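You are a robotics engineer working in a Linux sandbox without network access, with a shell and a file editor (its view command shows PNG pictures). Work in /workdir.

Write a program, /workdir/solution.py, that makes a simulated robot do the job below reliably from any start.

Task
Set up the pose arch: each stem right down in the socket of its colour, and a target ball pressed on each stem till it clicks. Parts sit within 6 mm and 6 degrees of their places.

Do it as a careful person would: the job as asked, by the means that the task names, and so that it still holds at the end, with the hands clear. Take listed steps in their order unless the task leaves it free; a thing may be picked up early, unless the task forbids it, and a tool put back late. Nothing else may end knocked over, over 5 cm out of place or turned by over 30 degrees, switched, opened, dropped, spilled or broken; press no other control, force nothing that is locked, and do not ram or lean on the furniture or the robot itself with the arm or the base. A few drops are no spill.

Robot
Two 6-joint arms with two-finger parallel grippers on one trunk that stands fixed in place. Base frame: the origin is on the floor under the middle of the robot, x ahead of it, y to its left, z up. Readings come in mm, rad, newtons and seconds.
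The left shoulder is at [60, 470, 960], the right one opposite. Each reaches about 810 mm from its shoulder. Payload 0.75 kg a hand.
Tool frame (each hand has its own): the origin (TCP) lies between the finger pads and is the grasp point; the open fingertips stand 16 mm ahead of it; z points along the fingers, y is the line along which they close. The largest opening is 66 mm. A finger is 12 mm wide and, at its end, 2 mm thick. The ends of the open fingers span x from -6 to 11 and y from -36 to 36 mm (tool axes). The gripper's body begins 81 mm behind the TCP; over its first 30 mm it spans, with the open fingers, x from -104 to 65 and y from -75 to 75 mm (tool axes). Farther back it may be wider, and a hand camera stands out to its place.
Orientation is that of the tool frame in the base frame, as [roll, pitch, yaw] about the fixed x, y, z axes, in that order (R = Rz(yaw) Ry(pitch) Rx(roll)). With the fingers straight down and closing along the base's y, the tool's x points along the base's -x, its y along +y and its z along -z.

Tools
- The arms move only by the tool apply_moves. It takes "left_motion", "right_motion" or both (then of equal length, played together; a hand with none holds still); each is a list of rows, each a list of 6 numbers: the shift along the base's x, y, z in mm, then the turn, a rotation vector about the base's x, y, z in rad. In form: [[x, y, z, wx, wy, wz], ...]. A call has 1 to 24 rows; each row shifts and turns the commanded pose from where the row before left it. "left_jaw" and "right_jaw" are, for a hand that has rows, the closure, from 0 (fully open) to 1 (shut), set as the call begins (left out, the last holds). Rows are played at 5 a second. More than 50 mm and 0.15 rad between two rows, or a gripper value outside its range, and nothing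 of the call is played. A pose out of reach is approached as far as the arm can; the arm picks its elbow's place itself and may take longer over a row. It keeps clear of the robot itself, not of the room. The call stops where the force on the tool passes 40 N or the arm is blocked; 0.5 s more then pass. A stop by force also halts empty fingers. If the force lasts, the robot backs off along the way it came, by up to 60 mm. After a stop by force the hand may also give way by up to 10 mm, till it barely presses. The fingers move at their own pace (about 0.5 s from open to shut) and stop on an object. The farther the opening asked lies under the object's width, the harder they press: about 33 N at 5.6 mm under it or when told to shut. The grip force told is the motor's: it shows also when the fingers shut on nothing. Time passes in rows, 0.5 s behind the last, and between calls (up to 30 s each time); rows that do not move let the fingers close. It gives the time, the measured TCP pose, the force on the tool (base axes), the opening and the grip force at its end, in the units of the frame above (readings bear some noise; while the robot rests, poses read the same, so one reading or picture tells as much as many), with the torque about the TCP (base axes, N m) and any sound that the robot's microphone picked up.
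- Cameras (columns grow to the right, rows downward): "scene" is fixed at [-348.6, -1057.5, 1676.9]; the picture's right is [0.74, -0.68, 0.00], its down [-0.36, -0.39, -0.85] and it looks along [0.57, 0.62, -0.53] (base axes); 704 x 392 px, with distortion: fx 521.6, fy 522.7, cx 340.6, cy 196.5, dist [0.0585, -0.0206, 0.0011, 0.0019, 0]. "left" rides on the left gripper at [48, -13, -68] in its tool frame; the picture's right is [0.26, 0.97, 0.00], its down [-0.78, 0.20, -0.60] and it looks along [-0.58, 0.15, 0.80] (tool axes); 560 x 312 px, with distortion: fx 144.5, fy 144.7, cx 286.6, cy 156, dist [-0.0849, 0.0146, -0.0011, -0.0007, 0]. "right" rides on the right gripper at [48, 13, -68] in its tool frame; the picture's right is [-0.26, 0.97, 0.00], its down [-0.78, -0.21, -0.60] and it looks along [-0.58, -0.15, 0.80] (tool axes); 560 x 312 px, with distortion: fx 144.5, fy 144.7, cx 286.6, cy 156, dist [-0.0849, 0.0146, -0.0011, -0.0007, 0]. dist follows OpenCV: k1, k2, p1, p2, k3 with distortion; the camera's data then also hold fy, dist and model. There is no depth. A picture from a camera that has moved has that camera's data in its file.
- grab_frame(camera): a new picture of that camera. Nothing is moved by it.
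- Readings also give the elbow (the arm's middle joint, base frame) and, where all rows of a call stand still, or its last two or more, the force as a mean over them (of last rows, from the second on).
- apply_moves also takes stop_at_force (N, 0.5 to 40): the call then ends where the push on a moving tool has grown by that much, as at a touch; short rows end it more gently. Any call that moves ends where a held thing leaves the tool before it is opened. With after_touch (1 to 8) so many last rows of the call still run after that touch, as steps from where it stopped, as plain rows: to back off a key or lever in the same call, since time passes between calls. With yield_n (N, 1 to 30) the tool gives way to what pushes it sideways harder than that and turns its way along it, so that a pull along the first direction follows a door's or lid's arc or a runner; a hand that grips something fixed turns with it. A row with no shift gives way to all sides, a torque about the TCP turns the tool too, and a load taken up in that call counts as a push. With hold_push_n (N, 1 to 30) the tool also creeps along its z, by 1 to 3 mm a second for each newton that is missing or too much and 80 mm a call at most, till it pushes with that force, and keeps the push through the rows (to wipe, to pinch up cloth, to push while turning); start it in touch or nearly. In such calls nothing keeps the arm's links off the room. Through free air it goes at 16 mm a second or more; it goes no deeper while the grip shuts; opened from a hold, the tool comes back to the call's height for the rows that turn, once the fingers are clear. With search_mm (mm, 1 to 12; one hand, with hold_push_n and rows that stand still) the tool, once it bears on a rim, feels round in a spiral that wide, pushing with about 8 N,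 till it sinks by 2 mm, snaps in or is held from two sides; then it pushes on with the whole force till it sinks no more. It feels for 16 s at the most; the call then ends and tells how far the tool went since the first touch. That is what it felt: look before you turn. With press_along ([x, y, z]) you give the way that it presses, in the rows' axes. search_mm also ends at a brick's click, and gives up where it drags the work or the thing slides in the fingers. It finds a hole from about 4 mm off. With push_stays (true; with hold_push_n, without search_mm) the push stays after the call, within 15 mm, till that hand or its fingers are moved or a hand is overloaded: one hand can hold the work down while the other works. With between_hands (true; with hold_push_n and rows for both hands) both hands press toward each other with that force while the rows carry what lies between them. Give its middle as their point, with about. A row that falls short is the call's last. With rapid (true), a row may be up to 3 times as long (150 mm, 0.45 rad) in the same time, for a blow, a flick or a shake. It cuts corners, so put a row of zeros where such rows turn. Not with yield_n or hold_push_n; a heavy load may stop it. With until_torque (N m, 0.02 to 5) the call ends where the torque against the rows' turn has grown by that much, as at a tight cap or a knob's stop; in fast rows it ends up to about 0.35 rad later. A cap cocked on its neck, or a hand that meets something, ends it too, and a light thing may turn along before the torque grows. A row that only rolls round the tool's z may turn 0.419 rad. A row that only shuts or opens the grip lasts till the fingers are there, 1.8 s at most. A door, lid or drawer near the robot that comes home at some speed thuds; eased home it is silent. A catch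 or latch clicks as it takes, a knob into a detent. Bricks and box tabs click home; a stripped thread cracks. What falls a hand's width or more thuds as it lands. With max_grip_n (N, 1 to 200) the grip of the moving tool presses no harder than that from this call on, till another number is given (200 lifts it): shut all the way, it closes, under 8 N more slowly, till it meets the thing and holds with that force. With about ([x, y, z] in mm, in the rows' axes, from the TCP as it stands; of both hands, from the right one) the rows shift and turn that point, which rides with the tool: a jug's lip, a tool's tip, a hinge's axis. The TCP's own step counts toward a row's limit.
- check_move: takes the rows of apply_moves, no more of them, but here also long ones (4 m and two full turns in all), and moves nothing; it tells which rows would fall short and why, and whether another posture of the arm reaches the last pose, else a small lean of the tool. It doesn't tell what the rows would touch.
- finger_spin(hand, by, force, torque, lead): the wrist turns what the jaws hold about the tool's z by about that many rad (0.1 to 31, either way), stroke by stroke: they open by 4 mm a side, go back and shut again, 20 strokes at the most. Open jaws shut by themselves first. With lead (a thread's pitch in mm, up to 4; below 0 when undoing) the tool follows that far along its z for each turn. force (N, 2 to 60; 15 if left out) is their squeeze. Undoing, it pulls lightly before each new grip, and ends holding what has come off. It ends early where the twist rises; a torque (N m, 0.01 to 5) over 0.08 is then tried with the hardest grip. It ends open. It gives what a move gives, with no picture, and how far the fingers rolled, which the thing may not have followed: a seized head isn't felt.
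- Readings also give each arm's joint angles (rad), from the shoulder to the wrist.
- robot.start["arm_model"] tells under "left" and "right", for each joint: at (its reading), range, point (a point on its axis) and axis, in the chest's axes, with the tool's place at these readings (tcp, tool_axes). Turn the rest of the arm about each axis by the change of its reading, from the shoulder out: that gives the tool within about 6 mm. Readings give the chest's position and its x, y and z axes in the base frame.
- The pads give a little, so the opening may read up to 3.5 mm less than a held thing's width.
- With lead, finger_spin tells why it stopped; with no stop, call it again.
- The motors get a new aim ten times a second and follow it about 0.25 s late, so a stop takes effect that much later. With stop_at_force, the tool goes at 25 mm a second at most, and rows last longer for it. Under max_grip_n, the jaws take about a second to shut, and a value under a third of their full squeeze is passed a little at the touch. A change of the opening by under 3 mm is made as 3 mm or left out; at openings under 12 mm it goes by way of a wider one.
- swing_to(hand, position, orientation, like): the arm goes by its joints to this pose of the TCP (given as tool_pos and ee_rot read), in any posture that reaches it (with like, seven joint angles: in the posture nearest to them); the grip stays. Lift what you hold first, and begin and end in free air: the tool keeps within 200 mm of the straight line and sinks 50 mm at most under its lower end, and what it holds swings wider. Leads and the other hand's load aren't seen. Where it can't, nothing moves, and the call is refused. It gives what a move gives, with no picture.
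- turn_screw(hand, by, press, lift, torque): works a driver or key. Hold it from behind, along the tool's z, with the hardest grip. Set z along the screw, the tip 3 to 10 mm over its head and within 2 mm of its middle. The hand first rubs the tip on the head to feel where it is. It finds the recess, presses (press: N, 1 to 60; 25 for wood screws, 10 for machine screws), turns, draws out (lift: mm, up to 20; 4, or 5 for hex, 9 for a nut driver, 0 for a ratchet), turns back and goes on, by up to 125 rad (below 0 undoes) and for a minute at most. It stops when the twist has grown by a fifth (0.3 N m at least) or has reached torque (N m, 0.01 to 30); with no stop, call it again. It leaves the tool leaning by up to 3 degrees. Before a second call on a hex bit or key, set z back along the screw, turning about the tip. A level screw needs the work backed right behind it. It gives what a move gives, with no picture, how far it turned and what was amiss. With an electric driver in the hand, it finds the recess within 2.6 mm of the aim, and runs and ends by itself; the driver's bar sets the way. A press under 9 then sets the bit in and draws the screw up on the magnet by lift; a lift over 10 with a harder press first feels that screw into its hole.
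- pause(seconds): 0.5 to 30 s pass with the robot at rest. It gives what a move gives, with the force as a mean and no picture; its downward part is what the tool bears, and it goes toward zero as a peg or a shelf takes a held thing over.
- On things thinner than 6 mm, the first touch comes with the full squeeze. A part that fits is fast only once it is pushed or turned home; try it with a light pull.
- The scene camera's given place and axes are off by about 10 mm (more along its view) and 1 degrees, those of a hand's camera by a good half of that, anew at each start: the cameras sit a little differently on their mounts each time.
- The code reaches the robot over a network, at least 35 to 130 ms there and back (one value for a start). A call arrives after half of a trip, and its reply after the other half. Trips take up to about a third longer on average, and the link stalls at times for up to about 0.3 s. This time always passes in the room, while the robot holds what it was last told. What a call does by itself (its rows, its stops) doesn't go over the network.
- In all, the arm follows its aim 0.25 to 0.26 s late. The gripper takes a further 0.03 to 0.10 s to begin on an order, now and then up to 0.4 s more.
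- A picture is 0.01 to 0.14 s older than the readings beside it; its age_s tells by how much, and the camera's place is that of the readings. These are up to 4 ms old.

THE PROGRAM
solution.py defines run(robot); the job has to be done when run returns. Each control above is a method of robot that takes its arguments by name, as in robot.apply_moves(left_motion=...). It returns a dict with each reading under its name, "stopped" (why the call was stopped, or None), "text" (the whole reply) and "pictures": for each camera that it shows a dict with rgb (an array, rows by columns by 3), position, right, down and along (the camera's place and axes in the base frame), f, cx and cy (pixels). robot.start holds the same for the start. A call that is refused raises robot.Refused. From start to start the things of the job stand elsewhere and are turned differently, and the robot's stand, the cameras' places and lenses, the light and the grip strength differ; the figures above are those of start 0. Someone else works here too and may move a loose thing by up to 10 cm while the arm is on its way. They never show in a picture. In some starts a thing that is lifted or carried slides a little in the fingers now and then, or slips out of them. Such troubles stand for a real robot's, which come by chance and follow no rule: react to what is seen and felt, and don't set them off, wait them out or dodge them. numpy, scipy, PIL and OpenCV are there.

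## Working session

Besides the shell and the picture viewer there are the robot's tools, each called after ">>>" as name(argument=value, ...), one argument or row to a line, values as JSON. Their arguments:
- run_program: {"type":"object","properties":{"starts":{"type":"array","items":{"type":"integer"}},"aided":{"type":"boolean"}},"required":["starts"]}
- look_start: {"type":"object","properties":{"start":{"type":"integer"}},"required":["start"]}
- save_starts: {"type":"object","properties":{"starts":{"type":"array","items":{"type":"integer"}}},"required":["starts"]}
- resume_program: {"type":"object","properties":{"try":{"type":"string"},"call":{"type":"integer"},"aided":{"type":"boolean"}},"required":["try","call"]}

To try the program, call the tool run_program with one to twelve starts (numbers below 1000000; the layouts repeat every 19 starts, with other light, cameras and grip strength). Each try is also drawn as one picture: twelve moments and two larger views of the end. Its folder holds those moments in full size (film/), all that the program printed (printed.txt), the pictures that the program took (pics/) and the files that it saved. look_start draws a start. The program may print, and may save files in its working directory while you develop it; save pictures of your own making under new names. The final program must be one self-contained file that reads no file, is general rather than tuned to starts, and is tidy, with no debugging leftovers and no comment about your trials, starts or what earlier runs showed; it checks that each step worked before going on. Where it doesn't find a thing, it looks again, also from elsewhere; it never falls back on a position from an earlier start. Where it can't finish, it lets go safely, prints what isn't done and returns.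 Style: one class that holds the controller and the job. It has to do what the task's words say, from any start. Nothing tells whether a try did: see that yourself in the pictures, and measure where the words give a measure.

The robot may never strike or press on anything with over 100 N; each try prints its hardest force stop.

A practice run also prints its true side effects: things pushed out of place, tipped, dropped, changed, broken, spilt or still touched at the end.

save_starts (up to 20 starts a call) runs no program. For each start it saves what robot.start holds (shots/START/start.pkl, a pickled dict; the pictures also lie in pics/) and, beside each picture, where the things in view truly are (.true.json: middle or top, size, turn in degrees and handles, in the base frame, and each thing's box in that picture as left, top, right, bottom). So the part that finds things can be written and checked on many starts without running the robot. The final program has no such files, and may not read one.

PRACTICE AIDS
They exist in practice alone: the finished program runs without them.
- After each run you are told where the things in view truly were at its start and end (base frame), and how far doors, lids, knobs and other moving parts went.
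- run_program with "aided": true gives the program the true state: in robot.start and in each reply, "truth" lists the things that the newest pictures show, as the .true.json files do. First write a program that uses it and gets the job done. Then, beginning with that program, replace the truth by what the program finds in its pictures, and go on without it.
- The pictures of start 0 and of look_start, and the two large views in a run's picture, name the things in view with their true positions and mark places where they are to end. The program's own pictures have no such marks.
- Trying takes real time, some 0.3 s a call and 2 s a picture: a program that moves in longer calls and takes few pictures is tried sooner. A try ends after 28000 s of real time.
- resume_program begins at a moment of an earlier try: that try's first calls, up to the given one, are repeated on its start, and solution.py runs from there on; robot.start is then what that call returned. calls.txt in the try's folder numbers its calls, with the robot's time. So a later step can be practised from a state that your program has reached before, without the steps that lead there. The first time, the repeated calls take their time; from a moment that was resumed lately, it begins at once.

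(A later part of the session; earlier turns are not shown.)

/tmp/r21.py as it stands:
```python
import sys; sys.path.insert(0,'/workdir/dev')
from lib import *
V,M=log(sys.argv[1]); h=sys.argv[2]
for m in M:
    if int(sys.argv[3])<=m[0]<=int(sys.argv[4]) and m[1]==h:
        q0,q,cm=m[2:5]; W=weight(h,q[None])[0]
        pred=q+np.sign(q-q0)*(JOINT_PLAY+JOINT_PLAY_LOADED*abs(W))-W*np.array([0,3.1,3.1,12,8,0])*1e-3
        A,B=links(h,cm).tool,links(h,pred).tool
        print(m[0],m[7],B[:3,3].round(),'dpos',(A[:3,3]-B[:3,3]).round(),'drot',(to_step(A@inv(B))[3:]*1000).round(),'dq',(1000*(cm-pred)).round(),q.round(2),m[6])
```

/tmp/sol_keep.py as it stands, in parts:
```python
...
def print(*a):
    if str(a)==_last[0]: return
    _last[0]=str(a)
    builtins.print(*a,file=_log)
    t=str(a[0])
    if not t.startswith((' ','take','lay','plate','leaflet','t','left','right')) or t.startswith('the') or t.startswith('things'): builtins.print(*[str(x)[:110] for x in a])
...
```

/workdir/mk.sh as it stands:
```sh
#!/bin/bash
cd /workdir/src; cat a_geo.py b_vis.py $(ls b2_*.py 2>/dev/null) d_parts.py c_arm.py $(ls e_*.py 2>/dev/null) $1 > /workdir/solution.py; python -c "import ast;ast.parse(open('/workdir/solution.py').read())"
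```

View /workdir/runs/035_start2004/film.png

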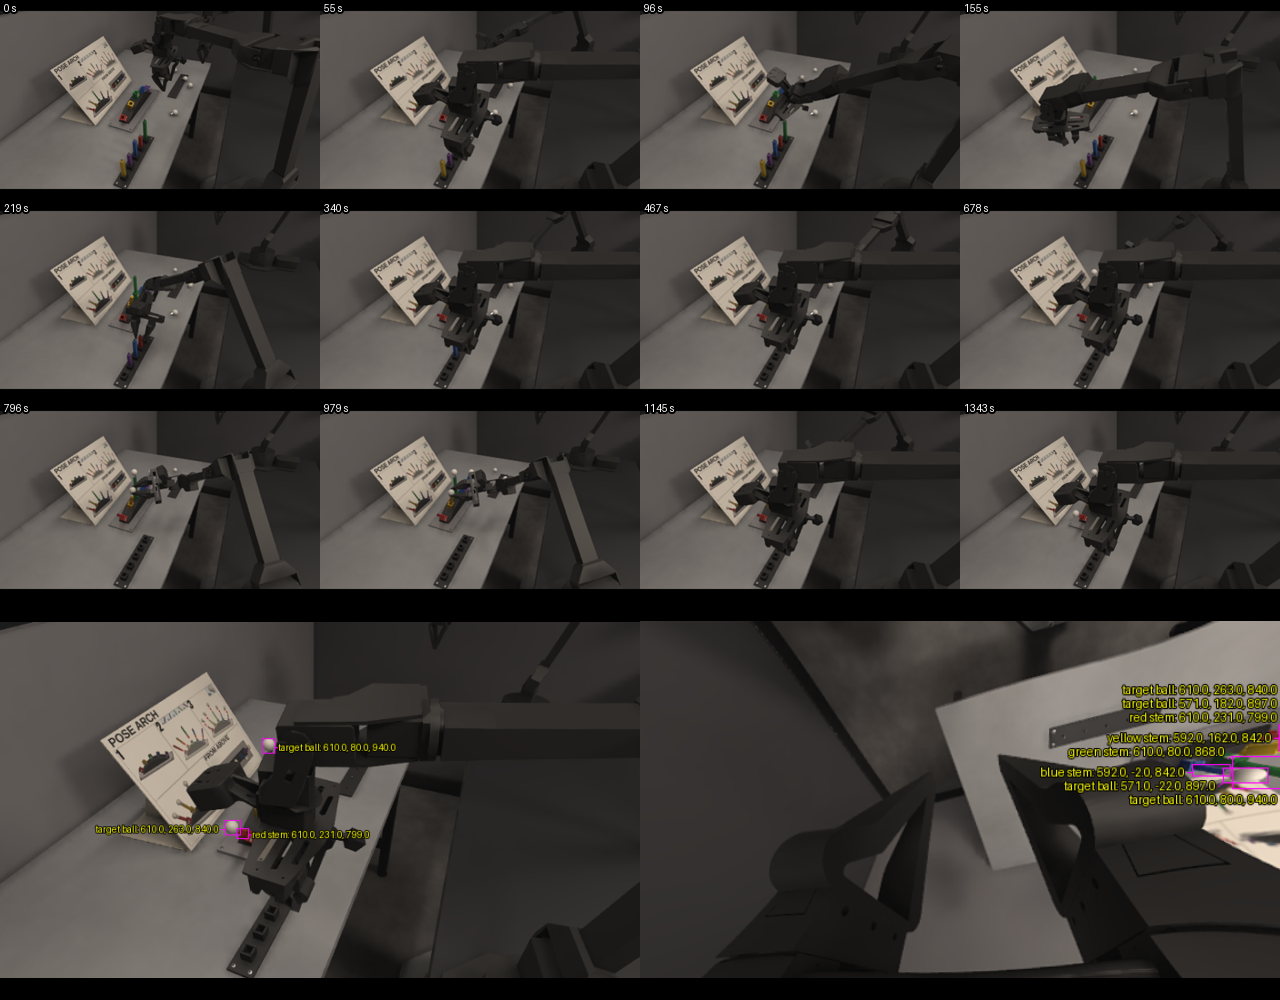

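```bash
cd /workdir && grep -v "   push" runs/035_start2004/log.txt | awk '/PECK yellow left ball 0/ && !s {s=NR} {L[NR]=$0} END{for(i=s-10;i<s+52;i++) print L[i]}' | cut -c1-150; echo; grep -v "   push" runs/035_start2005/log.txt | awk '/PECK green right ball 0/ && !s {s=NR} {L[NR]=$0} END{for(i=s-10;i<s+46;i++) print L[i]}' | cut -c1-150
```

```text
  grip 0.78 [-0.11  0.07  0.22  0.1  -0.42 -0.21] 
  examined [-212.98  -68.12   15.45] tilt 73.0 yaw 28.0 3 11.8
take ball left [   3.      0.      6.5    -0.   -105.01   -0.  ] [-0.93  1.03  0.89  0.    1.24  1.74] 534
  change [-0.68  0.81 -0.4   0.71  3.41 -2.66]
  width 25.7 33.3
  grip 0.60 [ 0.62 -0.23  0.47  2.82  0.4  -4.9 ] 
  aim 15.0 22.0 [ 0.04  0.09 -0.48  0.06 -0.47  0.16]
  grip 0.60 [-0.07 -0.18  0.24 -2.93  0.83  6.01] SLID
  aim 52.0 77.0 [-1.03 -0.38  0.12  0.4  -0.39 -2.54]
  aim 75.0 119.0 [-1.12 -0.44  0.19 -0.46 -0.35 -1.52]
  PECK yellow left ball 0 miss spot -0.50 -0.05 at -0.82 -0.22 z 7.98 slope 0.16 576
  PECK yellow left ball 1 miss spot 0.25 0.02 at 0.57 -2.26 z 8.21 slope 0.16 583
  PECK yellow left ball 2 miss spot 0.25 0.02 at 0.61 -0.30 z 8.06 slope 0.16 591
  PECK yellow left ball 3 miss spot -2.01 0.05 at -2.10 -0.75 z 7.91 slope 0.16 602
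  PECK yellow left ball 4 miss spot -1.79 0.32 at -1.53 -0.71 z 8.06 slope 0.16 608
  PECK yellow left ball 5 miss spot -2.06 0.55 at -1.96 1.39 z 8.22 slope 0.16 617
  PECK yellow left ball 6 miss spot -0.05 0.50 at -0.25 -0.68 z 7.94 slope 0.16 627
  PECK yellow left ball 7 miss spot -3.03 0.20 at -3.33 0.43 z 8.09 slope 0.16 634
  PECK yellow left ball 8 miss spot 0.20 0.52 at 0.14 0.29 z 8.27 slope 0.16 641
  PECK yellow left ball 9 miss spot 1.74 0.17 at 1.32 -0.02 z 8.21 slope 0.16 647
  PECK yellow left ball 10 miss spot -1.54 0.35 at -1.50 1.80 z 8.18 slope 0.16 653
  PECK yellow left ball 11 miss spot -1.79 0.32 at -2.01 0.21 z 7.95 slope 0.16 659
  aim 18.0 22.0 [ 0.06  0.31 -0.66 -0.23 -0.5   0.4 ]
  grip 0.56 [-0.31 -0.17  0.11 -0.28  0.65  0.8 ] 
  aim 63.0 88.0 [-1.39 -0.32 -0.07  0.22 -0.52 -2.12]
  aim 92.0 129.0 [-1.23 -0.32 -0.05 -0.11 -0.71  1.12]
  PECK yellow left ball 0 miss spot -0.50 -0.06 at -0.55 -0.65 z 8.66 slope 0.15 678
  PECK yellow left ball 1 miss spot -2.02 0.02 at -2.14 -1.92 z 8.65 slope 0.15 685
  PECK yellow left ball 2 miss spot -2.04 0.27 at -1.98 -0.88 z 8.66 slope 0.15 691
  PECK yellow left ball 3 miss spot 0.47 0.30 at 0.64 0.32 z 8.61 slope 0.15 699
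  PECK yellow left ball 4 miss spot -1.82 0.55 at -2.29 -0.30 z 8.66 slope 0.15 705
  PECK yellow left ball 5 miss spot -1.08 0.63 at -1.99 0.90 z 8.55 slope 0.15 712
  PECK yellow left ball 6 miss spot 1.80 -0.30 at 2.00 0.14 z 8.44 slope 0.15 722
  PECK yellow left ball 7 miss spot -3.78 0.07 at -4.03 -0.26 z 8.56 slope 0.15 731
  PECK yellow left ball 8 miss spot -0.58 0.69 at 0.11 0.68 z 8.66 slope 0.15 738
  PECK yellow left ball 9 miss spot 0.86 -0.91 at -0.16 -0.54 z 8.59 slope 0.15 744
  PECK yellow left ball 10 miss spot 1.60 -0.82 at 1.91 -0.32 z 8.41 slope 0.15 752
  PECK yellow left ball 11 miss spot -3.34 0.63 at -3.33 1.32 z 8.62 slope 0.15 759
lay ball left [-138.5    63.94   26.62  -76.37  132.28   20.46] 761
  grip 0.68 [-1.4   0.09 -0.77 -0.13 -0.26  0.58] 
  examined [-135.43   70.48   14.69] tilt 74.0 yaw -117.0 3 42.7
take ball left [   3.      0.      6.5    -0.   -105.01   -0.  ] [-0.67  0.84  1.28  0.08  1.02 -1.76] 783
  change [-0.    0.41 -0.46  0.22 -0.89 -0.81]
  width 25.7 33.1
  grip 0.79 [ 0.97  0.13  0.75 -0.5   0.26  2.26] 
  aim 14.0 21.0 [ 0.63  0.76 -0.77 -0.34 -0.24  0.39]
  grip 0.71 [-0.34  0.08  0.08 -0.06  0.18  0.5 ] 
  aim 63.0 85.0 [-1.57 -0.53  0.18  0.39 -0.52 -2.48]
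  aim 88.0 130.0 [-1.45 -0.52  0.19 -0.2  -0.65  1.85]
   #821 text: heard: snap
  PECK yellow left ball 0 in spot -0.50 -0.05 at -0.49 -1.27 z 0.01 slope 0.17 821
  lost ball [-41.02 101.61 160.5 ]
  crowned [36. 29. 19.] [39. 34. 25.] [-0.02  1.    1.04  0.06 -1.28  0.95]
take ball right [   3.      0.      6.5    -0.   -118.01   -0.  ] [ 0.56  0.55  1.86 -0.28  0.61 -2.39] 825
  change [ 0.35  0.93 -0.83  3.88  0.46 -7.29]
  width 25.7 33.4
  grip 0.63 [ 0.48  0.62  0.42 -3.34  0.1   6.48] SLID
  aim 14.0 20.0 [ 0.38 -0.27 -1.21 -0.23 -0.07  0.45]
  grip 0.75 [ 0.27  0.07  0.44 -0.17 -0.19  0.45] 
  aim 60.0 91.0 [-1.87 -0.59  0.38 -0.02 -1.15  0.17]
  aim 81.0 129.0 [-2.05 -0.53  0.53 -0.36 -2.2   1.11]
  PECK purple right ball 0 miss spot -0.50 0.05 at -1.17 -0.36 z 9.32 slope 0.35 864

  examined [  44.39 -370.59   11.89] tilt 74.0 yaw 126.0 3 24.9
  examined [ -77.32 -129.5    14.35] tilt 88.0 yaw -32.0 3 62.5
take ball right [   3.      0.      9.     -0.   -118.01   -0.  ] [ 0.86  0.82  1.4  -0.61  0.74 -1.17] 404
  change [ 0.9  -0.1  -1.84 -0.58 -3.39  1.09]
  width 25.8 33.2
  grip 0.63 [ 1.08  0.6   0.76  2.32 -0.1  -3.76] 
  aim 25.0 31.0 [ 1.73  1.5  -1.62  0.37 -0.06 -1.03]
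  grip 0.60 [-0.16  0.08 -0.01 -0.04  0.25  0.33] 
  aim 89.0 117.0 [ 0.69 -0.14  0.02  0.46 -0.48 -3.17]
  aim 128.0 177.0 [ 0.75 -0.2  -0.03  0.49  0.38 -2.32]
  PECK green right ball 0 miss spot -0.49 0.10 at -1.06 -0.19 z 9.20 slope 0.31 438
  PECK green right ball 1 miss spot 0.25 -0.05 at -0.02 0.30 z 9.84 slope 0.31 445
  PECK green right ball 2 miss spot 0.98 -0.19 at 1.37 0.16 z 10.15 slope 0.31 455
  PECK green right ball 3 miss spot -2.01 0.14 at -1.86 -1.00 z 9.06 slope 0.31 465
  PECK green right ball 4 miss spot -1.96 0.39 at -1.74 0.56 z 9.34 slope 0.31 471
  PECK green right ball 5 miss spot 0.20 -0.29 at 0.63 -0.03 z 10.12 slope 0.31 482
  PECK green right ball 6 miss spot -2.79 0.04 at -1.99 -0.05 z 9.13 slope 0.31 491
  PECK green right ball 7 miss spot -0.10 -0.49 at -0.64 -1.03 z 9.85 slope 0.31 498
  PECK green right ball 8 miss spot -3.29 0.14 at -3.07 0.51 z 8.70 slope 0.31 504
  PECK green right ball 9 miss spot 2.01 -0.14 at 1.23 0.11 z 9.93 slope 0.31 517
  PECK green right ball 10 miss spot -0.35 0.83 at -0.26 1.03 z 9.85 slope 0.31 525
  PECK green right ball 11 miss spot 2.50 -0.24 at 2.00 0.22 z 10.04 slope 0.31 538
  aim 26.0 31.0 [ 1.88  1.38 -1.6   0.37  0.06 -1.  ]
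  grip 0.59 [-0.03  0.01  0.04  0.25  0.34 -0.11] 
  aim 93.0 124.0 [ 0.73  0.06  0.53  0.24 -0.53 -3.14]
  aim 142.0 179.0 [ 0.79  0.12  0.45  0.46 -0.44 -2.44]
  PECK green right ball 0 miss spot -0.49 0.09 at -1.07 0.41 z 8.99 slope 0.32 556
  PECK green right ball 1 miss spot 0.49 -0.09 at 1.41 0.32 z 9.28 slope 0.32 564
  PECK green right ball 2 miss spot -0.33 -0.45 at -0.48 0.21 z 8.89 slope 0.32 569
  PECK green right ball 3 miss spot -2.55 -0.07 at -2.70 -0.58 z 2.17 slope 0.32 582
  PECK green right ball 4 miss spot 0.12 -0.78 at 0.26 0.04 z 2.01 slope 0.32 596
  PECK green right ball 5 miss spot -2.46 0.43 at -1.79 0.61 z 0.78 slope 0.32 614
   #628 text: heard: snap
  PECK green right ball 6 in spot -0.71 -1.15 at -0.11 -1.13 z -1.61 slope 0.32 628
  lost ball [  3.    -0.46 203.82]
  crowned [34. 28. 18.] [41. 33. 24.] [ 1.79  0.92  0.27  1.26 -0.29 -1.34]
take ball right [   3.      0.      9.     -0.   -118.01   -0.  ] [0.45 0.82 1.33 0.31 0.85 1.46] 632
  change [ 0.49 -0.09 -2.05  0.83  0.07 -1.55]
  width 25.8 33.0
  grip 0.60 [ 0.4   0.49  0.46 -0.33  0.04  0.59] 
  aim 20.0 30.0 [ 0.14 -1.48 -2.56  0.17 -0.1  -1.32]
  grip 0.54 [-0.23 -0.07  0.09 -0.35  0.5   0.67] 
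  aim 93.0 118.0 [-1.36 -0.71 -0.89 -0.31 -0.45 -2.38]
  aim 132.0 174.0 [-1.37 -0.83 -0.82  0.45 -0.32 -1.92]
  PECK blue right ball 0 miss spot -0.49 0.09 at -0.34 1.05 z 8.95 slope 0.28 664
  PECK blue right ball 1 miss spot -0.78 -0.11 at -1.35 -1.15 z 9.02 slope 0.28 671
  PECK blue right ball 2 miss spot 0.00 0.00 at -0.22 -2.01 z 9.32 slope 0.28 681
  PECK blue right ball 3 miss spot 0.00 0.00 at -0.73 2.96 z 9.01 slope 0.28 694
  PECK blue right ball 4 miss spot 0.00 0.00 at 0.11 0.54 z 9.16 slope 0.28 702
  PECK blue right ball 5 miss spot -1.52 0.02 at -1.12 0.94 z 9.23 slope 0.28 715
  PECK blue right ball 6 miss spot -2.06 -0.13 at -2.28 0.05 z 8.87 slope 0.28 722
  PECK blue right ball 7 miss spot 0.74 -0.14 at 0.16 -0.43 z 9.15 slope 0.28 729
  PECK blue right ball 8 miss spot 1.52 -0.02 at 0.37 -0.30 z 9.14 slope 0.28 736
   #752 text: heard: snap
  PECK blue right ball 9 in spot 1.77 -0.07 at 2.30 0.09 z -0.36 slope 0.28 752
  lost ball [ -41.57 -100.77  159.76]
```

```bash
cd /workdir && awk '/PECK green right ball 2 miss spot -0.33/{s=1} s{print} /PECK green right ball 6 in/{exit}' runs/035_start2005/log.txt | cut -c1-150; python /tmp/r21.py 035_start2005 right 570 600 | cut -c1-170
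```

```text
  PECK green right ball 2 miss spot -0.33 -0.45 at -0.48 0.21 z 8.89 slope 0.32 569
   push 2.5 0 [-0.91  1.21  8.61] 2.8
   push 2.5 0 [0.4  0.83 8.58] 1.2
   push 4.5 0 [0.22 0.01 3.44] 3.0
   push 3.436921661663405 0 [ 0.69 -0.11  3.29] 3.9
   push 3.285677540486631 4 [ 0.62 -0.06  3.05] 5.5
   push 3.046767398236966 8 [ 1.17 -0.12  2.91] 12.0
   push 3.0 12 [ 0.78 -0.47  2.73] 11.4
   push 3.0 16 [-0.24  0.39  2.48] 15.4
   push 3.0 20 [ 0.88 -0.62  2.48] 19.2
   push 3.0 24 [ 1.07 -0.89  2.17] 26.0
  PECK green right ball 3 miss spot -2.55 -0.07 at -2.70 -0.58 z 2.17 slope 0.32 582
   push 2.5 0 [-0.    0.81  9.73] 3.5
   push 2.5 0 [-0.1   0.34  9.25] 1.6
   push 4.5 0 [0.17 1.26 4.03] 1.5
   push 4.028126422724199 0 [1.05 0.37 3.27] 4.1
   push 3.265899086677109 4 [ 0.68 -0.18  3.  ] 4.0
   push 3.0 8 [0.73 0.27 2.59] 11.4
   push 3.0 12 [0.93 0.23 2.37] 14.1
   push 3.0 16 [0.68 0.36 2.39] 15.0
   push 3.0 20 [0.76 0.18 2.11] 21.9
   push 3.0 24 [0.69 0.18 2.01] 25.4
  PECK green right ball 4 miss spot 0.12 -0.78 at 0.26 0.04 z 2.01 slope 0.32 596
   push 2.5 0 [-0.22  0.34 11.9 ] 0.8
   push 2.5 0 [-0.39  0.21 11.2 ] 2.9
   push 4.5 0 [-0.46  0.87  5.19] 3.2
   push 5.188836935032555 0 [-0.06  0.37  2.88] 4.9
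   push 3.0 0 [0.72 0.74 2.86] 1.9
   push 3.0 4 [0.79 0.61 2.46] 7.7
   push 3.0 8 [ 0.58 -0.56  1.82] 9.9
   push 3.0 12 [ 1.48 -1.32  1.56] 11.7
   push 3.0 16 [-0.71  0.6   1.67] 12.6
   push 3.0 20 [ 0.86 -1.03  0.86] 18.5
   push 3.0 24 [-0.73  0.04  0.78] 19.7
  PECK green right ball 5 miss spot -2.46 0.43 at -1.79 0.61 z 0.78 slope 0.32 614
   push 2.5 0 [ 0.2   0.14 11.12] 2.1
   push 4.5 0 [-0.5   0.74  4.39] -0.2
   push 4.392284497621176 0 [ 0.39 -0.11  1.53] 2.9
   push 3.0 0 [0.57 0.08 1.25] 3.5
   push 3.0 4 [ 0.55 -0.12  0.96] 8.0
   push 3.0 8 [ 0.92 -0.04  0.38] 11.2
   push 3.0 12 [ 0.83  0.42 -0.11] 13.6
   push 3.0 16 [ 0.64 -0.09 -0.38] 17.1
   push 3.0 20 [ 0.54 -0.24 -0.79] 19.0
   #628 text: heard: snap
   push 3.0 24 [-0.01 -0.61 -1.61] 24.0
  PECK green right ball 6 in spot -0.71 -1.15 at -0.11 -1.13 z -1.61 slope 0.32 628
570 move [ 571.   15. 1013.] dpos [-5.  6. -0.] drot [-2.  3. 10.] dq [12.  3. -6. -8.  2. 11.] [ 0.59  0.84  0.93  1.16  0.73 -1.26] 25.8
571 move [567.  22. 993.] dpos [ 1.  0. -0.] drot [-1.  3. -9.] dq [ 1.  1. -3. -7. -6. 12.] [ 0.59  0.85  0.91  1.15  0.74 -1.25] 25.8
572 move [ 571.   15. 1008.] dpos [ -0.   5. -15.] drot [-11.  19.   6.] dq [  6.  33. -20.  -7.   4.  11.] [ 0.59  0.85  0.91  1.15  0.74 -1.25] 25.8
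573 push [566.  20. 982.] dpos [0. 1. 2.] drot [-1. -1.  2.] dq [  1.   3. -13. -11.   5.  12.] [ 0.59  0.85  0.92  1.15  0.74 -1.25] 25.8
574 push [567.  23. 989.] dpos [ 4. -3. -2.] drot [-3. -6. -9.] dq [-5.  2.  3.  1. -8. -8.] [ 0.59  0.85  0.91  1.15  0.74 -1.26] 25.8
575 push [572.  16. 977.] dpos [-3.  3.  1.] drot [-4. -3. 11.] dq [ 5. -1. -3. -7.  5.  1.] [ 0.59  0.86  0.92  1.17  0.73 -1.27] 25.8
576 push [567.  21. 998.] dpos [  2.  -2. -25.] drot [-27.  25.   3.] dq [ -5.  35.  -3. -10.   7.   1.] [ 0.59  0.86  0.93  1.18  0.72 -1.28] 25.8
577 push [573.  17. 983.] dpos [ -0.  -1. -14.] drot [-20.  21.  -5.] dq [  0.  13.   8. -14.  -3.  14.] [ 0.59  0.86  0.93  1.18  0.73 -1.29] 25.8
578 push [567.  21. 998.] dpos [ -0.  -5. -48.] drot [-65.  48.   9.] dq [ -5.  55.  12. -36.  11.   9.] [ 0.59  0.86  0.93  1.19  0.72 -1.28] 25.8
579 push [574.  17. 982.] dpos [ -3.  -3. -37.] drot [-51.  36.   4.] dq [  0.  32.  29. -21.  -3.  -3.] [ 0.59  0.86  0.92  1.17  0.73 -1.28] 25.8
580 push [571.  15. 997.] dpos [ -7.  -1. -59.] drot [-80.  59.  21.] dq [  6.  65.  22. -40.  10.   4.] [ 0.59  0.85  0.93  1.18  0.72 -1.29] 25.8
581 push [570.  22. 982.] dpos [ -5.  -8. -60.] drot [-84.  63.  13.] dq [ -5.  55.  38. -39.  12.   1.] [ 0.59  0.86  0.93  1.17  0.72 -1.28] 25.8
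582 push [574.  18. 982.] dpos [-10.  -9. -78.] drot [-112.   83.   18.] dq [ -0.  64.  64. -51.   6.   1.] [ 0.59  0.86  0.92  1.17  0.72 -1.29] 25.8
583 feel_in [570.  16. 997.] dpos [ 1.  4. -8.] drot [-9.  6. -1.] dq [  6.  21. -19. -14.  -4.  15.] [ 0.59  0.86  0.93  1.18  0.72 -1.3 ] 25.8
584 move [ 572.   16. 1010.] dpos [-1.  4.  3.] drot [5. 1. 1.] dq [  6.   3. -13.  -5.  -0.  13.] [ 0.59  0.85  0.91  1.14  0.74 -1.24] 25.8
585 move [ 568.   14. 1006.] dpos [ 2. -1. -1.] drot [-3. -1. -6.] dq [-1.  2. -2. -6. -5.  5.] [ 0.59  0.84  0.93  1.16  0.74 -1.27] 25.8
586 move [ 565.   17. 1006.] dpos [ 6. -4.  4.] drot [ 6. -5. -5.] dq [-11.   4. -14.   2.   6.  -1.] [ 0.59  0.84  0.93  1.15  0.74 -1.25] 25.8
587 push [569.  13. 983.] dpos [ 1. -0. -1.] drot [-3.  0. -5.] dq [ 0.  3. -5. -7. -3.  8.] [ 0.59  0.84  0.94  1.16  0.74 -1.28] 25.8
588 push [ 565.   17. 1003.] dpos [  4.  -1. -19.] drot [-10.  23.  -1.] dq [ -5.  36. -13.   4.   5.  -1.] [ 0.59  0.84  0.94  1.16  0.73 -1.27] 25.8
589 push [564.  19. 977.] dpos [ 6. -6.  1.] drot [  1.  -5. -15.] dq [-11.  -1.  -0.   1.  -6.  -3.] [ 0.59  0.85  0.94  1.17  0.73 -1.28] 25.8
590 push [572.  14. 977.] dpos [-1. -1. -3.] drot [-10.   1.   1.] dq [  1.   1.   4. -10.  -1.   3.] [ 0.59  0.85  0.94  1.19  0.73 -1.3 ] 25.8
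591 push [567.  18. 997.] dpos [  1.  -3. -26.] drot [-31.  33.   0.] dq [ -5.  30.   7. -15.   6.   9.] [ 0.59  0.85  0.94  1.19  0.72 -1.3 ] 25.8
592 push [568.  20. 982.] dpos [ -1.  -6. -32.] drot [-47.  36.  -3.] dq [ -5.  23.  31. -22.  -1.   4.] [ 0.59  0.85  0.94  1.19  0.73 -1.3 ] 25.8
593 push [572.  15. 982.] dpos [ -7.  -2. -44.] drot [-63.  45.  10.] dq [  5.  32.  44. -25.  -3.  -4.] [ 0.59  0.85  0.94  1.18  0.73 -1.29] 25.8
594 push [566.  18. 997.] dpos [ -2.  -7. -60.] drot [-81.  58.  10.] dq [ -5.  62.  31. -36.   7.  -3.] [ 0.59  0.85  0.94  1.18  0.73 -1.3 ] 25.8
595 push [566.  18. 997.] dpos [ -2. -11. -81.] drot [-106.   81.   11.] dq [-11.  87.  36. -45.  11.  -3.] [ 0.59  0.85  0.95  1.19  0.72 -1.3 ] 25.8
596 push [571.  13. 997.] dpos [ -8.  -7. -92.] drot [-124.   96.   21.] dq [ -0.  98.  42. -60.  11.   7.] [ 0.59  0.85  0.95  1.19  0.72 -1.31] 25.8
597 feel_in [ 571.   14. 1006.] dpos [ -1.   3. -16.] drot [-10.  20.  -2.] dq [ 6. 22.  5.  6. -9. -2.] [ 0.59  0.84  0.95  1.19  0.73 -1.3 ] 25.8
598 move [ 565.   19. 1012.] dpos [1. 1. 1.] drot [ 5.  4. -5.] dq [  1.   5. -12.  -2.  -2.  13.] [ 0.59  0.84  0.93  1.15  0.74 -1.26] 25.8
599 move [568.  21. 995.] dpos [-0.  2. -1.] drot [-1.  6.  3.] dq [  2.   8. -13.  -7.   5.  13.] [ 0.59  0.84  0.92  1.15  0.74 -1.25] 25.8
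600 move [ 567.   21. 1018.] dpos [  1.   2. -23.] drot [-15.  34.   6.] dq [  1.  40. -12.  -0.   9.   8.] [ 0.59  0.84  0.92  1.14  0.73 -1.25] 25.8
```

```bash
cd /workdir && grep -v "   push" runs/035_start2005/log.txt | grep -B8 -A14 "things near" | cut -c1-170; echo; grep -v "   push" runs/035_start2002/log.txt | grep -B4 -A4 "otherwise" | cut -c1-170; grep -c "lost ball" runs/035*/log.txt; grep -h "noticed\|examined" runs/035_start2005/log.txt | cut -c1-100
```

```text
  change [ 1.08 -0.43 -0.49  0.19  0.75  0.27]
  width 10.8 33.0
  grip 0.74 [ 0.21 -0.    0.15 -0.38 -1.65  0.38] 
lay purple stem left [-215.   -105.     12.4  -127.29  127.29   -0.  ] 202
  grip 0.90 [-0.62 -0.17 -0.34 -0.03  1.   -0.01] 
take purple stem right [  62.89    0.     29.05   -0.   -105.01   -0.  ] [ 1.01  0.95  1.06 -0.08  1.34 -0.48] 211
  locate [ 0. 11.] [158.  20.]
  lost purple stem [-214.91 -147.85    7.38]
things near the purple stem aren't where they were
  spot purple stem 1 1.0 54.0 [-236.89 -222.8     5.95 -233.86 -148.16    5.95]
  spot purple stem 4 1.0 256.0 [-235.47 -221.78    5.95 -234.47 -147.08    5.95]
  fit 0 0 [167.  20.] [229.  39.] 0 0.83
  fit 180 0 [167.   5.] [238.  32.] 1 0.65
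take purple stem right [  55.      0.     46.77   -0.   -123.01   -0.  ] [ 1.05  0.92  1.24 -0.25  1.48 -0.39] 239
  locate [103.  12.] [129.  25.]
  change [-1.93 -0.89  1.   -0.86  0.34  0.16]
  width 10.8 32.7
  grip 0.93 [ 1.36  0.02  0.86 -0.24 -1.54  0.47] 
  aim 48.0 58.0 [-3.55 -2.21 -2.3  -0.21  0.66 -0.53]
  grip 0.83 [-0.73  0.18 -0.39 -0.11  1.   -0.17] 
  aim 161.0 200.0 [-1.6  -2.38 -3.62 -0.64  0.46 -0.41]
  aim 270.0 310.0 [-2.32 -2.09 -2.81 -0.48  0.61 -0.26]
  PECK purple right stem 0 in spot -0.49 0.08 at -1.45 1.01 z 1.45 slope 0.76 280

  lost ball [-39.85 103.45 160.93]
  crowned [40. 30. 23.] [40. 31. 28.] [ 0.03  1.47  0.55 -0.22 -0.75  1.07]
take ball right [   3.      0.      6.5    -0.   -105.01   -0.  ] [ 0.39  0.41  2.1  -0.08  0.82  2.55] 555
  change [ 1.36  3.46  3.93  2.47 13.54 -9.23]
the ball lies otherwise than planned for
take ball right [   3.      0.      6.5    -0.   -105.01   -0.  ] [0.32 0.32 2.29 0.11 0.47 2.15] 564
  change [ 0.16  0.44 -2.03  0.03  0.09 -0.11]
  width 25.9 32.2
  grip 0.55 [ 0.3  -0.26  0.25 -2.77  0.03  4.84] 
runs/035_start2000/log.txt:6
runs/035_start2001/log.txt:5
runs/035_start2002/log.txt:5
runs/035_start2003/log.txt:5
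runs/035_start2004/log.txt:5
runs/035_start2005/log.txt:5
  noticed [ -41.54 -252.21   17.  ] 0.818558931350708
  noticed [ -35.64 -219.2    17.  ] 0.8790115714073181
  noticed [  -7.9  -465.11   17.  ] 0.7913257479667664
  noticed [  42.82 -371.96   17.  ] 0.8132998943328857
  noticed [ -80.81 -132.52   17.  ] 0.885814905166626
  examined [ -39.71 -251.33   13.31] tilt 72.0 yaw -141.0 3 37.2
  examined [ -33.55 -217.03   12.91] tilt 74.0 yaw 112.0 3 18.2
  examined [  -7.7  -464.74   11.51] tilt 75.0 yaw 166.0 3 30.6
  examined [  44.39 -370.59   11.89] tilt 74.0 yaw 126.0 3 24.9
  examined [ -77.32 -129.5    14.35] tilt 88.0 yaw -32.0 3 62.5
  examined [-214.48   -1.1    14.95] tilt 75.0 yaw -118.0 3 38.5
```

```bash
cd /workdir && python - <<'EOF'
import glob,numpy as np
np.set_printoptions(precision=2,suppress=True,linewidth=200)
S=[];E=[];N=[]
for f in sorted(glob.glob('/workdir/runs/02[9]*/log.txt')+glob.glob('/workdir/runs/03[0-5]*/log.txt')):
    for l in open(f):
        if 'PECK' in l and ' ball ' in l:
            w=l.split(); sp=np.array(w[7:9],float); at=np.array(w[10:12],float)
            E.append(at-sp)
            if w[5]=='in': S.append((int(w[4]),*at))
S=np.array(S);E=np.array(E)
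print(len(S),'touch hist',np.bincount(S[:,0].astype(int)))
print('landing err sd',E.std(0),np.percentile(abs(E),[50,90],axis=0))
print('success at: mean',S[:,1:].mean(0),'sd',S[:,1:].std(0))
print(S[S[:,0]>=3])
EOF
```

```text
159 touch hist [66 40 16  7  9  4  3  5  3  3  2  1]
landing err sd [0.99 1.68] [[0.43 0.62]
 [1.24 1.93]]
success at: mean [-0.22 -0.18] sd [1.02 0.67]
[[ 4.   -2.5  -0.6 ]
 [ 3.   -1.14 -0.89]
 [ 4.    0.85 -0.55]
 [ 5.    0.27 -0.12]
 [ 5.   -0.09 -0.42]
 [ 5.   -1.28 -2.78]
 [ 3.   -1.14 -1.55]
 [ 4.   -1.97  0.65]
 [ 7.   -1.64  0.47]
 [11.   -1.91 -0.12]
 [ 7.   -2.77 -0.74]
 [ 4.    0.72  0.32]
 [10.    2.7  -0.25]
 [ 8.    2.22 -0.13]
 [ 3.    0.92 -0.19]
 [ 3.    0.16 -0.88]
 [ 7.   -2.49 -0.12]
 [ 9.    3.45  0.45]
 [10.    0.4  -1.86]
 [ 6.   -0.5  -0.41]
 [ 4.   -0.59 -0.14]
 [ 3.   -1.45 -0.81]
 [ 3.   -0.35 -0.77]
 [ 3.    1.03  0.97]
 [ 8.    2.28  0.37]
 [ 9.    1.8   0.59]
 [ 4.    0.72 -0.57]
 [ 7.   -3.1  -1.68]
 [ 4.   -3.    0.45]
 [ 8.    1.65 -0.29]
 [ 6.    1.55 -0.72]
 [ 4.    0.67  0.09]
 [ 7.    0.99  0.22]
 [ 5.    0.62  1.05]
 [ 4.   -1.14 -0.47]
 [ 6.   -0.11 -1.13]
 [ 9.    2.3   0.09]]
```

```bash
cd /workdir && echo '{"most":3,"drop_stem":0.3,"drop_ball":0.2,"early":0.8,"move":0.1}' > dev/faults.json && ./mk.sh z_fault.py
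```

```text
(no output)
```

>>> run_program(
  starts=[571,572,573,574,582,584,585,587],
  aided=true,
)

```text
start 571: the program ran to its end; ended at 1104 s after 825 calls; force stops 0; side effects: none; picture: runs/036_start571/film.png
truly, at the start (base frame, mm): red stem middle [370.0, 125.0, 788.0], turned -90.0 degrees; yellow stem middle [370.0, 260.0, 798.0], turned -90.0 degrees; green stem middle [370.0, 80.0, 808.0], turned -90.0 degrees; blue stem middle [370.0, 170.0, 798.0], turned -90.0 degrees; purple stem middle [370.0, 215.0, 788.0], turned -90.0 degrees; target ball middle [393.0, -146.0, 753.0], turned -114.0 degrees; target ball middle [418.0, -273.0, 753.0], turned 33.0 degrees; target ball middle [500.0, -433.0, 753.0], turned 110.0 degrees; target ball middle [435.0, -415.0, 753.0], turned -36.0 degrees; target ball middle [304.0, -364.0, 753.0], turned 152.0 degrees; leaflet middle [739.0, -161.0, 873.0], turned -96.0 degrees
truly, at the end (base frame, mm): red stem middle [510.0, 31.0, 799.0], turned -90.0 degrees; yellow stem middle [492.0, -38.0, 842.0], turned -90.0 degrees; green stem middle [510.0, -120.0, 868.0], turned -90.0 degrees; blue stem middle [492.0, -202.0, 842.0], turned 174.0 degrees; purple stem middle [510.0, -271.0, 799.0], turned -90.0 degrees; target ball middle [510.0, -120.0, 940.0], turned 171.0 degrees; target ball middle [472.0, -222.0, 897.0], turned -107.0 degrees; target ball middle [509.0, -303.0, 840.0], turned -125.0 degrees; target ball middle [511.0, 63.0, 840.0], turned -164.0 degrees; target ball middle [471.0, -18.0, 897.0], turned -148.0 degrees
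FAULT drop yellow stem [-138.  380.  104.] 117
FAULT stop
the ball lies otherwise than planned for
the ball lies otherwise than planned for
the right arm stopped in row 4 (right hand): the held thing left the tool; the commanded pose is now the measu
The pose arch is set up.
pecks [0, 0, 0, 0, 0, 6, 0, 2, 4, 2] misses 15 takes 15

start 572: the program ran to its end; ended at 1210 s after 808 calls; force stops 0; side effects: none; picture: runs/036_start572/film.png
truly, at the start (base frame, mm): red stem middle [370.0, 225.0, 788.0], turned -90.0 degrees; yellow stem middle [370.0, 360.0, 798.0], turned -90.0 degrees; green stem middle [370.0, 180.0, 808.0], turned -90.0 degrees; blue stem middle [370.0, 270.0, 798.0], turned -90.0 degrees; purple stem middle [370.0, 315.0, 788.0], turned -90.0 degrees; target ball middle [335.0, -82.0, 753.0], turned 10.0 degrees; target ball middle [461.0, -233.0, 753.0], turned 73.0 degrees; target ball middle [302.0, -233.0, 753.0], turned -93.0 degrees; target ball middle [553.0, -303.0, 753.0], turned 116.0 degrees; target ball middle [278.0, -406.0, 753.0], turned 114.0 degrees
truly, at the end (base frame, mm): red stem middle [510.0, 131.0, 799.0], turned 90.0 degrees; yellow stem middle [492.0, 62.0, 842.0], turned -90.0 degrees; green stem middle [652.0, -60.0, 746.0], turned -171.0 degrees; blue stem middle [492.0, -102.0, 842.0], turned -89.0 degrees; purple stem middle [510.0, -171.0, 799.0], turned 0.0 degrees; target ball middle [471.0, 82.0, 897.0], turned -94.0 degrees; target ball middle [471.0, -122.0, 897.0], turned 127.0 degrees; target ball middle [510.0, 163.0, 840.0], turned -178.0 degrees; target ball middle [510.0, -203.0, 840.0], turned 176.0 degrees; target ball middle [278.0, -406.0, 753.0], turned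 114.0 degrees
FAULT drop green stem [-140.  201.  116.] 78
FAULT stop
the green stem has slipped between the pads
the left arm stopped in row 5 (left hand): the held thing left the tool; the commanded pose is now the measure
no hand can take the green stem as it seems to lie
FAULT drop purple stem [-217.  138.   41.] 235
FAULT stop
no hand can take the green stem as it seems to lie
FAULT moved ball 36 585
things near the ball aren't where they were
the ball lies otherwise than planned for
no hand can take the green stem as it seems to lie
no hand can take the green stem as it seems to lie
no hand can take the green stem as it seems to lie
no hand can take the green stem as it seems to lie
Not done: the green stem isn't in its socket; the green stem has no ball
pecks [0, 0, 0, 0, 0, 1, 1, 0] misses 2 takes 14

start 573: the program ran to its end; ended at 1306 s after 999 calls; force stops 0; side effects: none; picture: runs/036_start573/film.png
truly, at the start (base frame, mm): red stem middle [320.0, 225.0, 788.0], turned -90.0 degrees; yellow stem middle [320.0, 360.0, 798.0], turned -90.0 degrees; green stem middle [320.0, 180.0, 808.0], turned -90.0 degrees; blue stem middle [320.0, 270.0, 798.0], turned -90.0 degrees; purple stem middle [320.0, 315.0, 788.0], turned -90.0 degrees; target ball middle [349.0, -50.0, 753.0], turned 39.0 degrees; target ball middle [267.0, -123.0, 753.0], turned 82.0 degrees; target ball middle [300.0, -291.0, 759.0], turned -66.0 degrees; target ball middle [476.0, -307.0, 753.0], turned 151.0 degrees; target ball middle [357.0, -374.0, 753.0], turned 99.0 degrees; leaflet middle [708.0, -67.0, 873.0], turned -77.0 degrees
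truly, at the end (base frame, mm): red stem middle [459.0, 131.0, 799.0], turned 90.0 degrees; yellow stem middle [442.0, 62.0, 842.0], turned 6.0 degrees; green stem middle [460.0, -20.0, 868.0], turned 0.0 degrees; blue stem middle [442.0, -102.0, 842.0], turned -6.0 degrees; purple stem middle [460.0, -171.0, 799.0], turned 90.0 degrees; target ball middle [460.0, -20.0, 940.0], turned -81.0 degrees; target ball middle [421.0, -122.0, 897.0], turned 149.0 degrees; target ball middle [421.0, 82.0, 897.0], turned -148.0 degrees; target ball middle [460.0, -203.0, 840.0], turned -178.0 degrees; target ball middle [458.0, 163.0, 840.0], turned -43.0 degrees
the green stem lies otherwise than planned for
the yellow stem lies otherwise than planned for
FAULT drop red stem [-139.  239.   82.] 162
FAULT stop
FAULT drop red stem [-140.  244.   90.] 196
FAULT stop
FAULT drop purple stem [-76.  -3.  97.] 317
FAULT stop
the right arm stopped in row 8 (right hand): the held thing left the tool; the commanded pose is now the measu
the ball lies otherwise than planned for
The pose arch is set up.
pecks [0, 0, 0, 1, 0, 0, 0, 2, 6, 2] misses 11 takes 22

start 574: the program ran to its end; ended at 2361 s after 1687 calls; force stops 0; side effects: none; picture: runs/036_start574/film.png
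truly, at the start (base frame, mm): red stem middle [420.0, 175.0, 788.0], turned -90.0 degrees; yellow stem middle [420.0, 310.0, 798.0], turned -90.0 degrees; green stem middle [420.0, 130.0, 808.0], turned -90.0 degrees; blue stem middle [420.0, 220.0, 798.0], turned -90.0 degrees; purple stem middle [420.0, 265.0, 788.0], turned -90.0 degrees; target ball middle [365.0, -268.0, 753.0], turned -115.0 degrees; target ball middle [539.0, -317.0, 753.0], turned 12.0 degrees; target ball middle [472.0, -383.0, 752.0], turned -32.0 degrees; target ball middle [514.0, -398.0, 753.0], turned 136.0 degrees; target ball middle [349.0, -485.0, 753.0], turned 126.0 degrees
truly, at the end (base frame, mm): red stem middle [560.0, 81.0, 799.0], turned 90.0 degrees; yellow stem middle [542.0, 12.0, 842.0], turned -90.0 degrees; green stem middle [136.0, -128.0, 52.0], turned -137.0 degrees; blue stem middle [542.0, -152.0, 842.0], turned -6.0 degrees; purple stem middle [561.0, -221.0, 799.0], turned 1.0 degrees; target ball middle [522.0, 32.0, 897.0], turned -90.0 degrees; target ball middle [521.0, -172.0, 897.0], turned -95.0 degrees; target ball middle [561.0, 113.0, 840.0], turned 43.0 degrees; target ball middle [562.0, -253.0, 840.0], turned -167.0 degrees; target ball middle [349.0, -485.0, 753.0], turned 126.0 degrees
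FAULT drop green stem [-139.  201.  113.] 76
FAULT stop
things near the green stem aren't where they were
FAULT drop red stem [-140.  246.   90.] 414
FAULT stop
FAULT moved red stem 73 438
things near the red stem aren't where they were
Not done: the green stem isn't in its socket; the green stem has no ball
pecks [0, 0, 6, 0, 0, 5, 9, 0] misses 32 takes 15

start 582: the program ran to its end; ended at 1955 s after 1419 calls; force stops 14, the hardest at 42 N; side effects: none; picture: runs/036_start582/film.png
truly, at the start (base frame, mm): red stem middle [370.0, 175.0, 788.0], turned -90.0 degrees; yellow stem middle [370.0, 310.0, 798.0], turned -90.0 degrees; green stem middle [370.0, 130.0, 808.0], turned -90.0 degrees; blue stem middle [370.0, 220.0, 798.0], turned -90.0 degrees; purple stem middle [370.0, 265.0, 788.0], turned -90.0 degrees; target ball middle [524.0, -306.0, 753.0], turned 163.0 degrees; target ball middle [431.0, -336.0, 753.0], turned -99.0 degrees; target ball middle [279.0, -456.0, 753.0], turned 135.0 degrees; target ball middle [546.0, -468.0, 753.0], turned -147.0 degrees; target ball middle [575.0, -534.0, 753.0], turned 9.0 degrees
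truly, at the end (base frame, mm): red stem middle [510.0, 81.0, 799.0], turned -90.0 degrees; yellow stem middle [492.0, 12.0, 842.0], turned 6.0 degrees; green stem middle [510.0, -70.0, 868.0], turned -90.0 degrees; blue stem middle [492.0, -152.0, 842.0], turned -6.0 degrees; purple stem middle [510.0, -221.0, 799.0], turned 0.0 degrees; target ball middle [587.0, 59.0, 753.0], turned -71.0 degrees; target ball middle [471.0, -172.0, 897.0], turned 128.0 degrees; target ball middle [511.0, 113.0, 840.0], turned -29.0 degrees; target ball middle [471.0, 32.0, 897.0], turned -143.0 degrees; target ball middle [511.0, -253.0, 840.0], turned -134.0 degrees
FAULT drop red stem [-164.  207.  131.] 158
FAULT stop
no hand can take the red stem as it seems to lie
things near the purple stem aren't where they were
FAULT drop purple stem [-89. -50.  29.] 253
FAULT stop
FAULT moved red stem 55 443
things near the red stem aren't where they were
the right arm stopped in row 8 (right hand): the force on the tool passed its limit at 40 N (the readings are 
the right arm stopped in row 4 (right hand): the force on the tool passed its limit at 40 N (the readings are 
the right arm stopped in row 4 (right hand): the force on the tool passed its limit at 40 N (the readings are 
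the right arm stopped in row 4 (right hand): the force on the tool passed its limit at 41 N (the readings are 
the right arm stopped in row 4 (right hand): the force on the tool passed its limit at 40 N (the readings are 
the right arm stopped in row 4 (right hand): the force on the tool passed its limit at 40 N (the readings are 
the right arm stopped in row 5 (right hand): the force on the tool passed its limit at 40 N (the readings are 
the right arm stopped in row 5 (right hand): the force on the tool passed its limit at 40 N (the readings are 
the right arm stopped in row 4 (right hand): the force on the tool passed its limit at 40 N (the readings are 
the right arm stopped in row 4 (right hand): the force on the tool passed its limit at 42 N (the readings are 
the right arm stopped in row 5 (right hand): the force on the tool passed its limit at 40 N (the readings are 
the right arm stopped in row 4 (right hand): the force on the tool passed its limit at 40 N (the readings are 
the right arm stopped in row 4 (right hand): the force on the tool passed its limit at 40 N (the readings are 
the right arm stopped in row 4 (right hand): the force on the tool passed its limit at 40 N (the readings are 
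the green place isn't plain to see
no hand can take the ball as it seems to lie
no hand can take the ball as it seems to lie
Not done: the green stem has no ball
pecks [0, 0, 0, 0, 1, 5, 0, 1, 1, 0] misses 27 takes 21

start 584: the program ran to its end; ended at 1396 s after 1097 calls; force stops 0; side effects: none; picture: runs/036_start584/film.png
truly, at the start (base frame, mm): red stem middle [420.0, 275.0, 788.0], turned -90.0 degrees; yellow stem middle [420.0, 410.0, 798.0], turned -90.0 degrees; green stem middle [420.0, 230.0, 808.0], turned -90.0 degrees; blue stem middle [420.0, 320.0, 798.0], turned -90.0 degrees; purple stem middle [420.0, 365.0, 788.0], turned -90.0 degrees; target ball middle [426.0, -102.0, 754.0], turned 80.0 degrees; target ball middle [519.0, -192.0, 753.0], turned -76.0 degrees; target ball middle [337.0, -161.0, 753.0], turned -130.0 degrees; target ball middle [309.0, -343.0, 753.0], turned 173.0 degrees; target ball middle [348.0, -396.0, 753.0], turned -9.0 degrees; leaflet middle [760.0, -5.0, 873.0], turned -83.0 degrees
truly, at the end (base frame, mm): red stem middle [560.0, 181.0, 799.0], turned 90.0 degrees; yellow stem middle [542.0, 112.0, 842.0], turned -91.0 degrees; green stem middle [560.0, 30.0, 868.0], turned -90.0 degrees; purple stem middle [560.0, -121.0, 799.0], turned 0.0 degrees; target ball middle [560.0, 30.0, 940.0], turned -160.0 degrees; target ball middle [521.0, -72.0, 897.0], turned -123.0 degrees; target ball middle [521.0, 132.0, 897.0], turned -111.0 degrees; target ball middle [561.0, -153.0, 840.0], turned -177.0 degrees; target ball middle [560.0, 213.0, 840.0], turned 152.0 degrees
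FAULT drop red stem [-140.  245.   81.] 166
FAULT stop
FAULT drop purple stem [-140.  336.   83.] 242
FAULT stop
the ball lies otherwise than planned for
FAULT drop ball [-224. -192.   60.] 642
FAULT stop
The pose arch is set up.
pecks [0, 0, 0, 0, 0, 8, 0, 0, 1, 0] misses 33 takes 18

start 585: the program ran to its end; ended at 1111 s after 842 calls; force stops 0; side effects: none; picture: runs/036_start585/film.png
truly, at the start (base frame, mm): red stem middle [420.0, 175.0, 788.0], turned -90.0 degrees; yellow stem middle [420.0, 310.0, 798.0], turned -90.0 degrees; green stem middle [420.0, 130.0, 808.0], turned -90.0 degrees; blue stem middle [420.0, 220.0, 798.0], turned -90.0 degrees; purple stem middle [420.0, 265.0, 788.0], turned -90.0 degrees; target ball middle [399.0, -173.0, 753.0], turned -102.0 degrees; target ball middle [326.0, -272.0, 753.0], turned -128.0 degrees; target ball middle [553.0, -304.0, 753.0], turned -82.0 degrees; target ball middle [620.0, -301.0, 753.0], turned -47.0 degrees; target ball middle [366.0, -389.0, 753.0], turned 180.0 degrees
truly, at the end (base frame, mm): red stem middle [560.0, 81.0, 799.0], turned 90.0 degrees; yellow stem middle [542.0, 12.0, 842.0], turned -91.0 degrees; green stem middle [560.0, -70.0, 868.0], turned 180.0 degrees; blue stem middle [542.0, -152.0, 842.0], turned -6.0 degrees; target ball middle [560.0, -70.0, 940.0], turned -177.0 degrees; target ball middle [521.0, -172.0, 897.0], turned 128.0 degrees; target ball middle [521.0, 32.0, 897.0], turned -136.0 degrees; target ball middle [561.0, 113.0, 840.0], turned -165.0 degrees
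FAULT drop green stem [-140.  199.  101.] 76
FAULT stop
the green stem has slipped between the pads
the green stem lies otherwise than planned for
the green stem lies otherwise than planned for
things near the purple stem aren't where they were
FAULT moved ball 22 561
things near the ball aren't where they were
The pose arch is set up.
pecks [0, 0, 0, 1, 0, 0, 0, 2, 0, 0] misses 3 takes 19

start 587: the program ran to its end; ended at 1115 s after 813 calls; force stops 0; side effects: none; picture: runs/036_start587/film.png
truly, at the start (base frame, mm): red stem middle [470.0, 225.0, 788.0], turned -90.0 degrees; yellow stem middle [470.0, 360.0, 798.0], turned -90.0 degrees; green stem middle [470.0, 180.0, 808.0], turned -90.0 degrees; blue stem middle [470.0, 270.0, 798.0], turned -90.0 degrees; purple stem middle [470.0, 315.0, 788.0], turned -90.0 degrees; target ball middle [474.0, -68.0, 753.0], turned -136.0 degrees; target ball middle [589.0, -287.0, 753.0], turned -119.0 degrees; target ball middle [409.0, -330.0, 753.0], turned -14.0 degrees; target ball middle [406.0, -395.0, 753.0], turned 10.0 degrees; target ball middle [597.0, -381.0, 753.0], turned 44.0 degrees
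truly, at the end (base frame, mm): red stem middle [610.0, 131.0, 799.0], turned 90.0 degrees; yellow stem middle [592.0, 62.0, 842.0], turned 6.0 degrees; green stem middle [610.0, -20.0, 868.0], turned -90.0 degrees; blue stem middle [592.0, -102.0, 842.0], turned -6.0 degrees; purple stem middle [610.0, -171.0, 799.0], turned 0.0 degrees; target ball middle [610.0, -20.0, 940.0], turned -166.0 degrees; target ball middle [571.0, -122.0, 897.0], turned 162.0 degrees; target ball middle [571.0, 82.0, 897.0], turned -149.0 degrees; target ball middle [610.0, 163.0, 840.0], turned 127.0 degrees; target ball middle [610.0, -203.0, 840.0], turned -156.0 degrees
FAULT drop green stem [-217.  -69.   49.] 112
FAULT stop
FAULT drop green stem [-216.  -69.   38.] 150
FAULT stop
FAULT drop blue stem [-138.  290.  111.] 399
FAULT stop
the blue stem lies otherwise than planned for
The pose arch is set up.
pecks [0, 0, 0, 0, 0, 0, 0, 0, 1, 0] misses 1 takes 17
```

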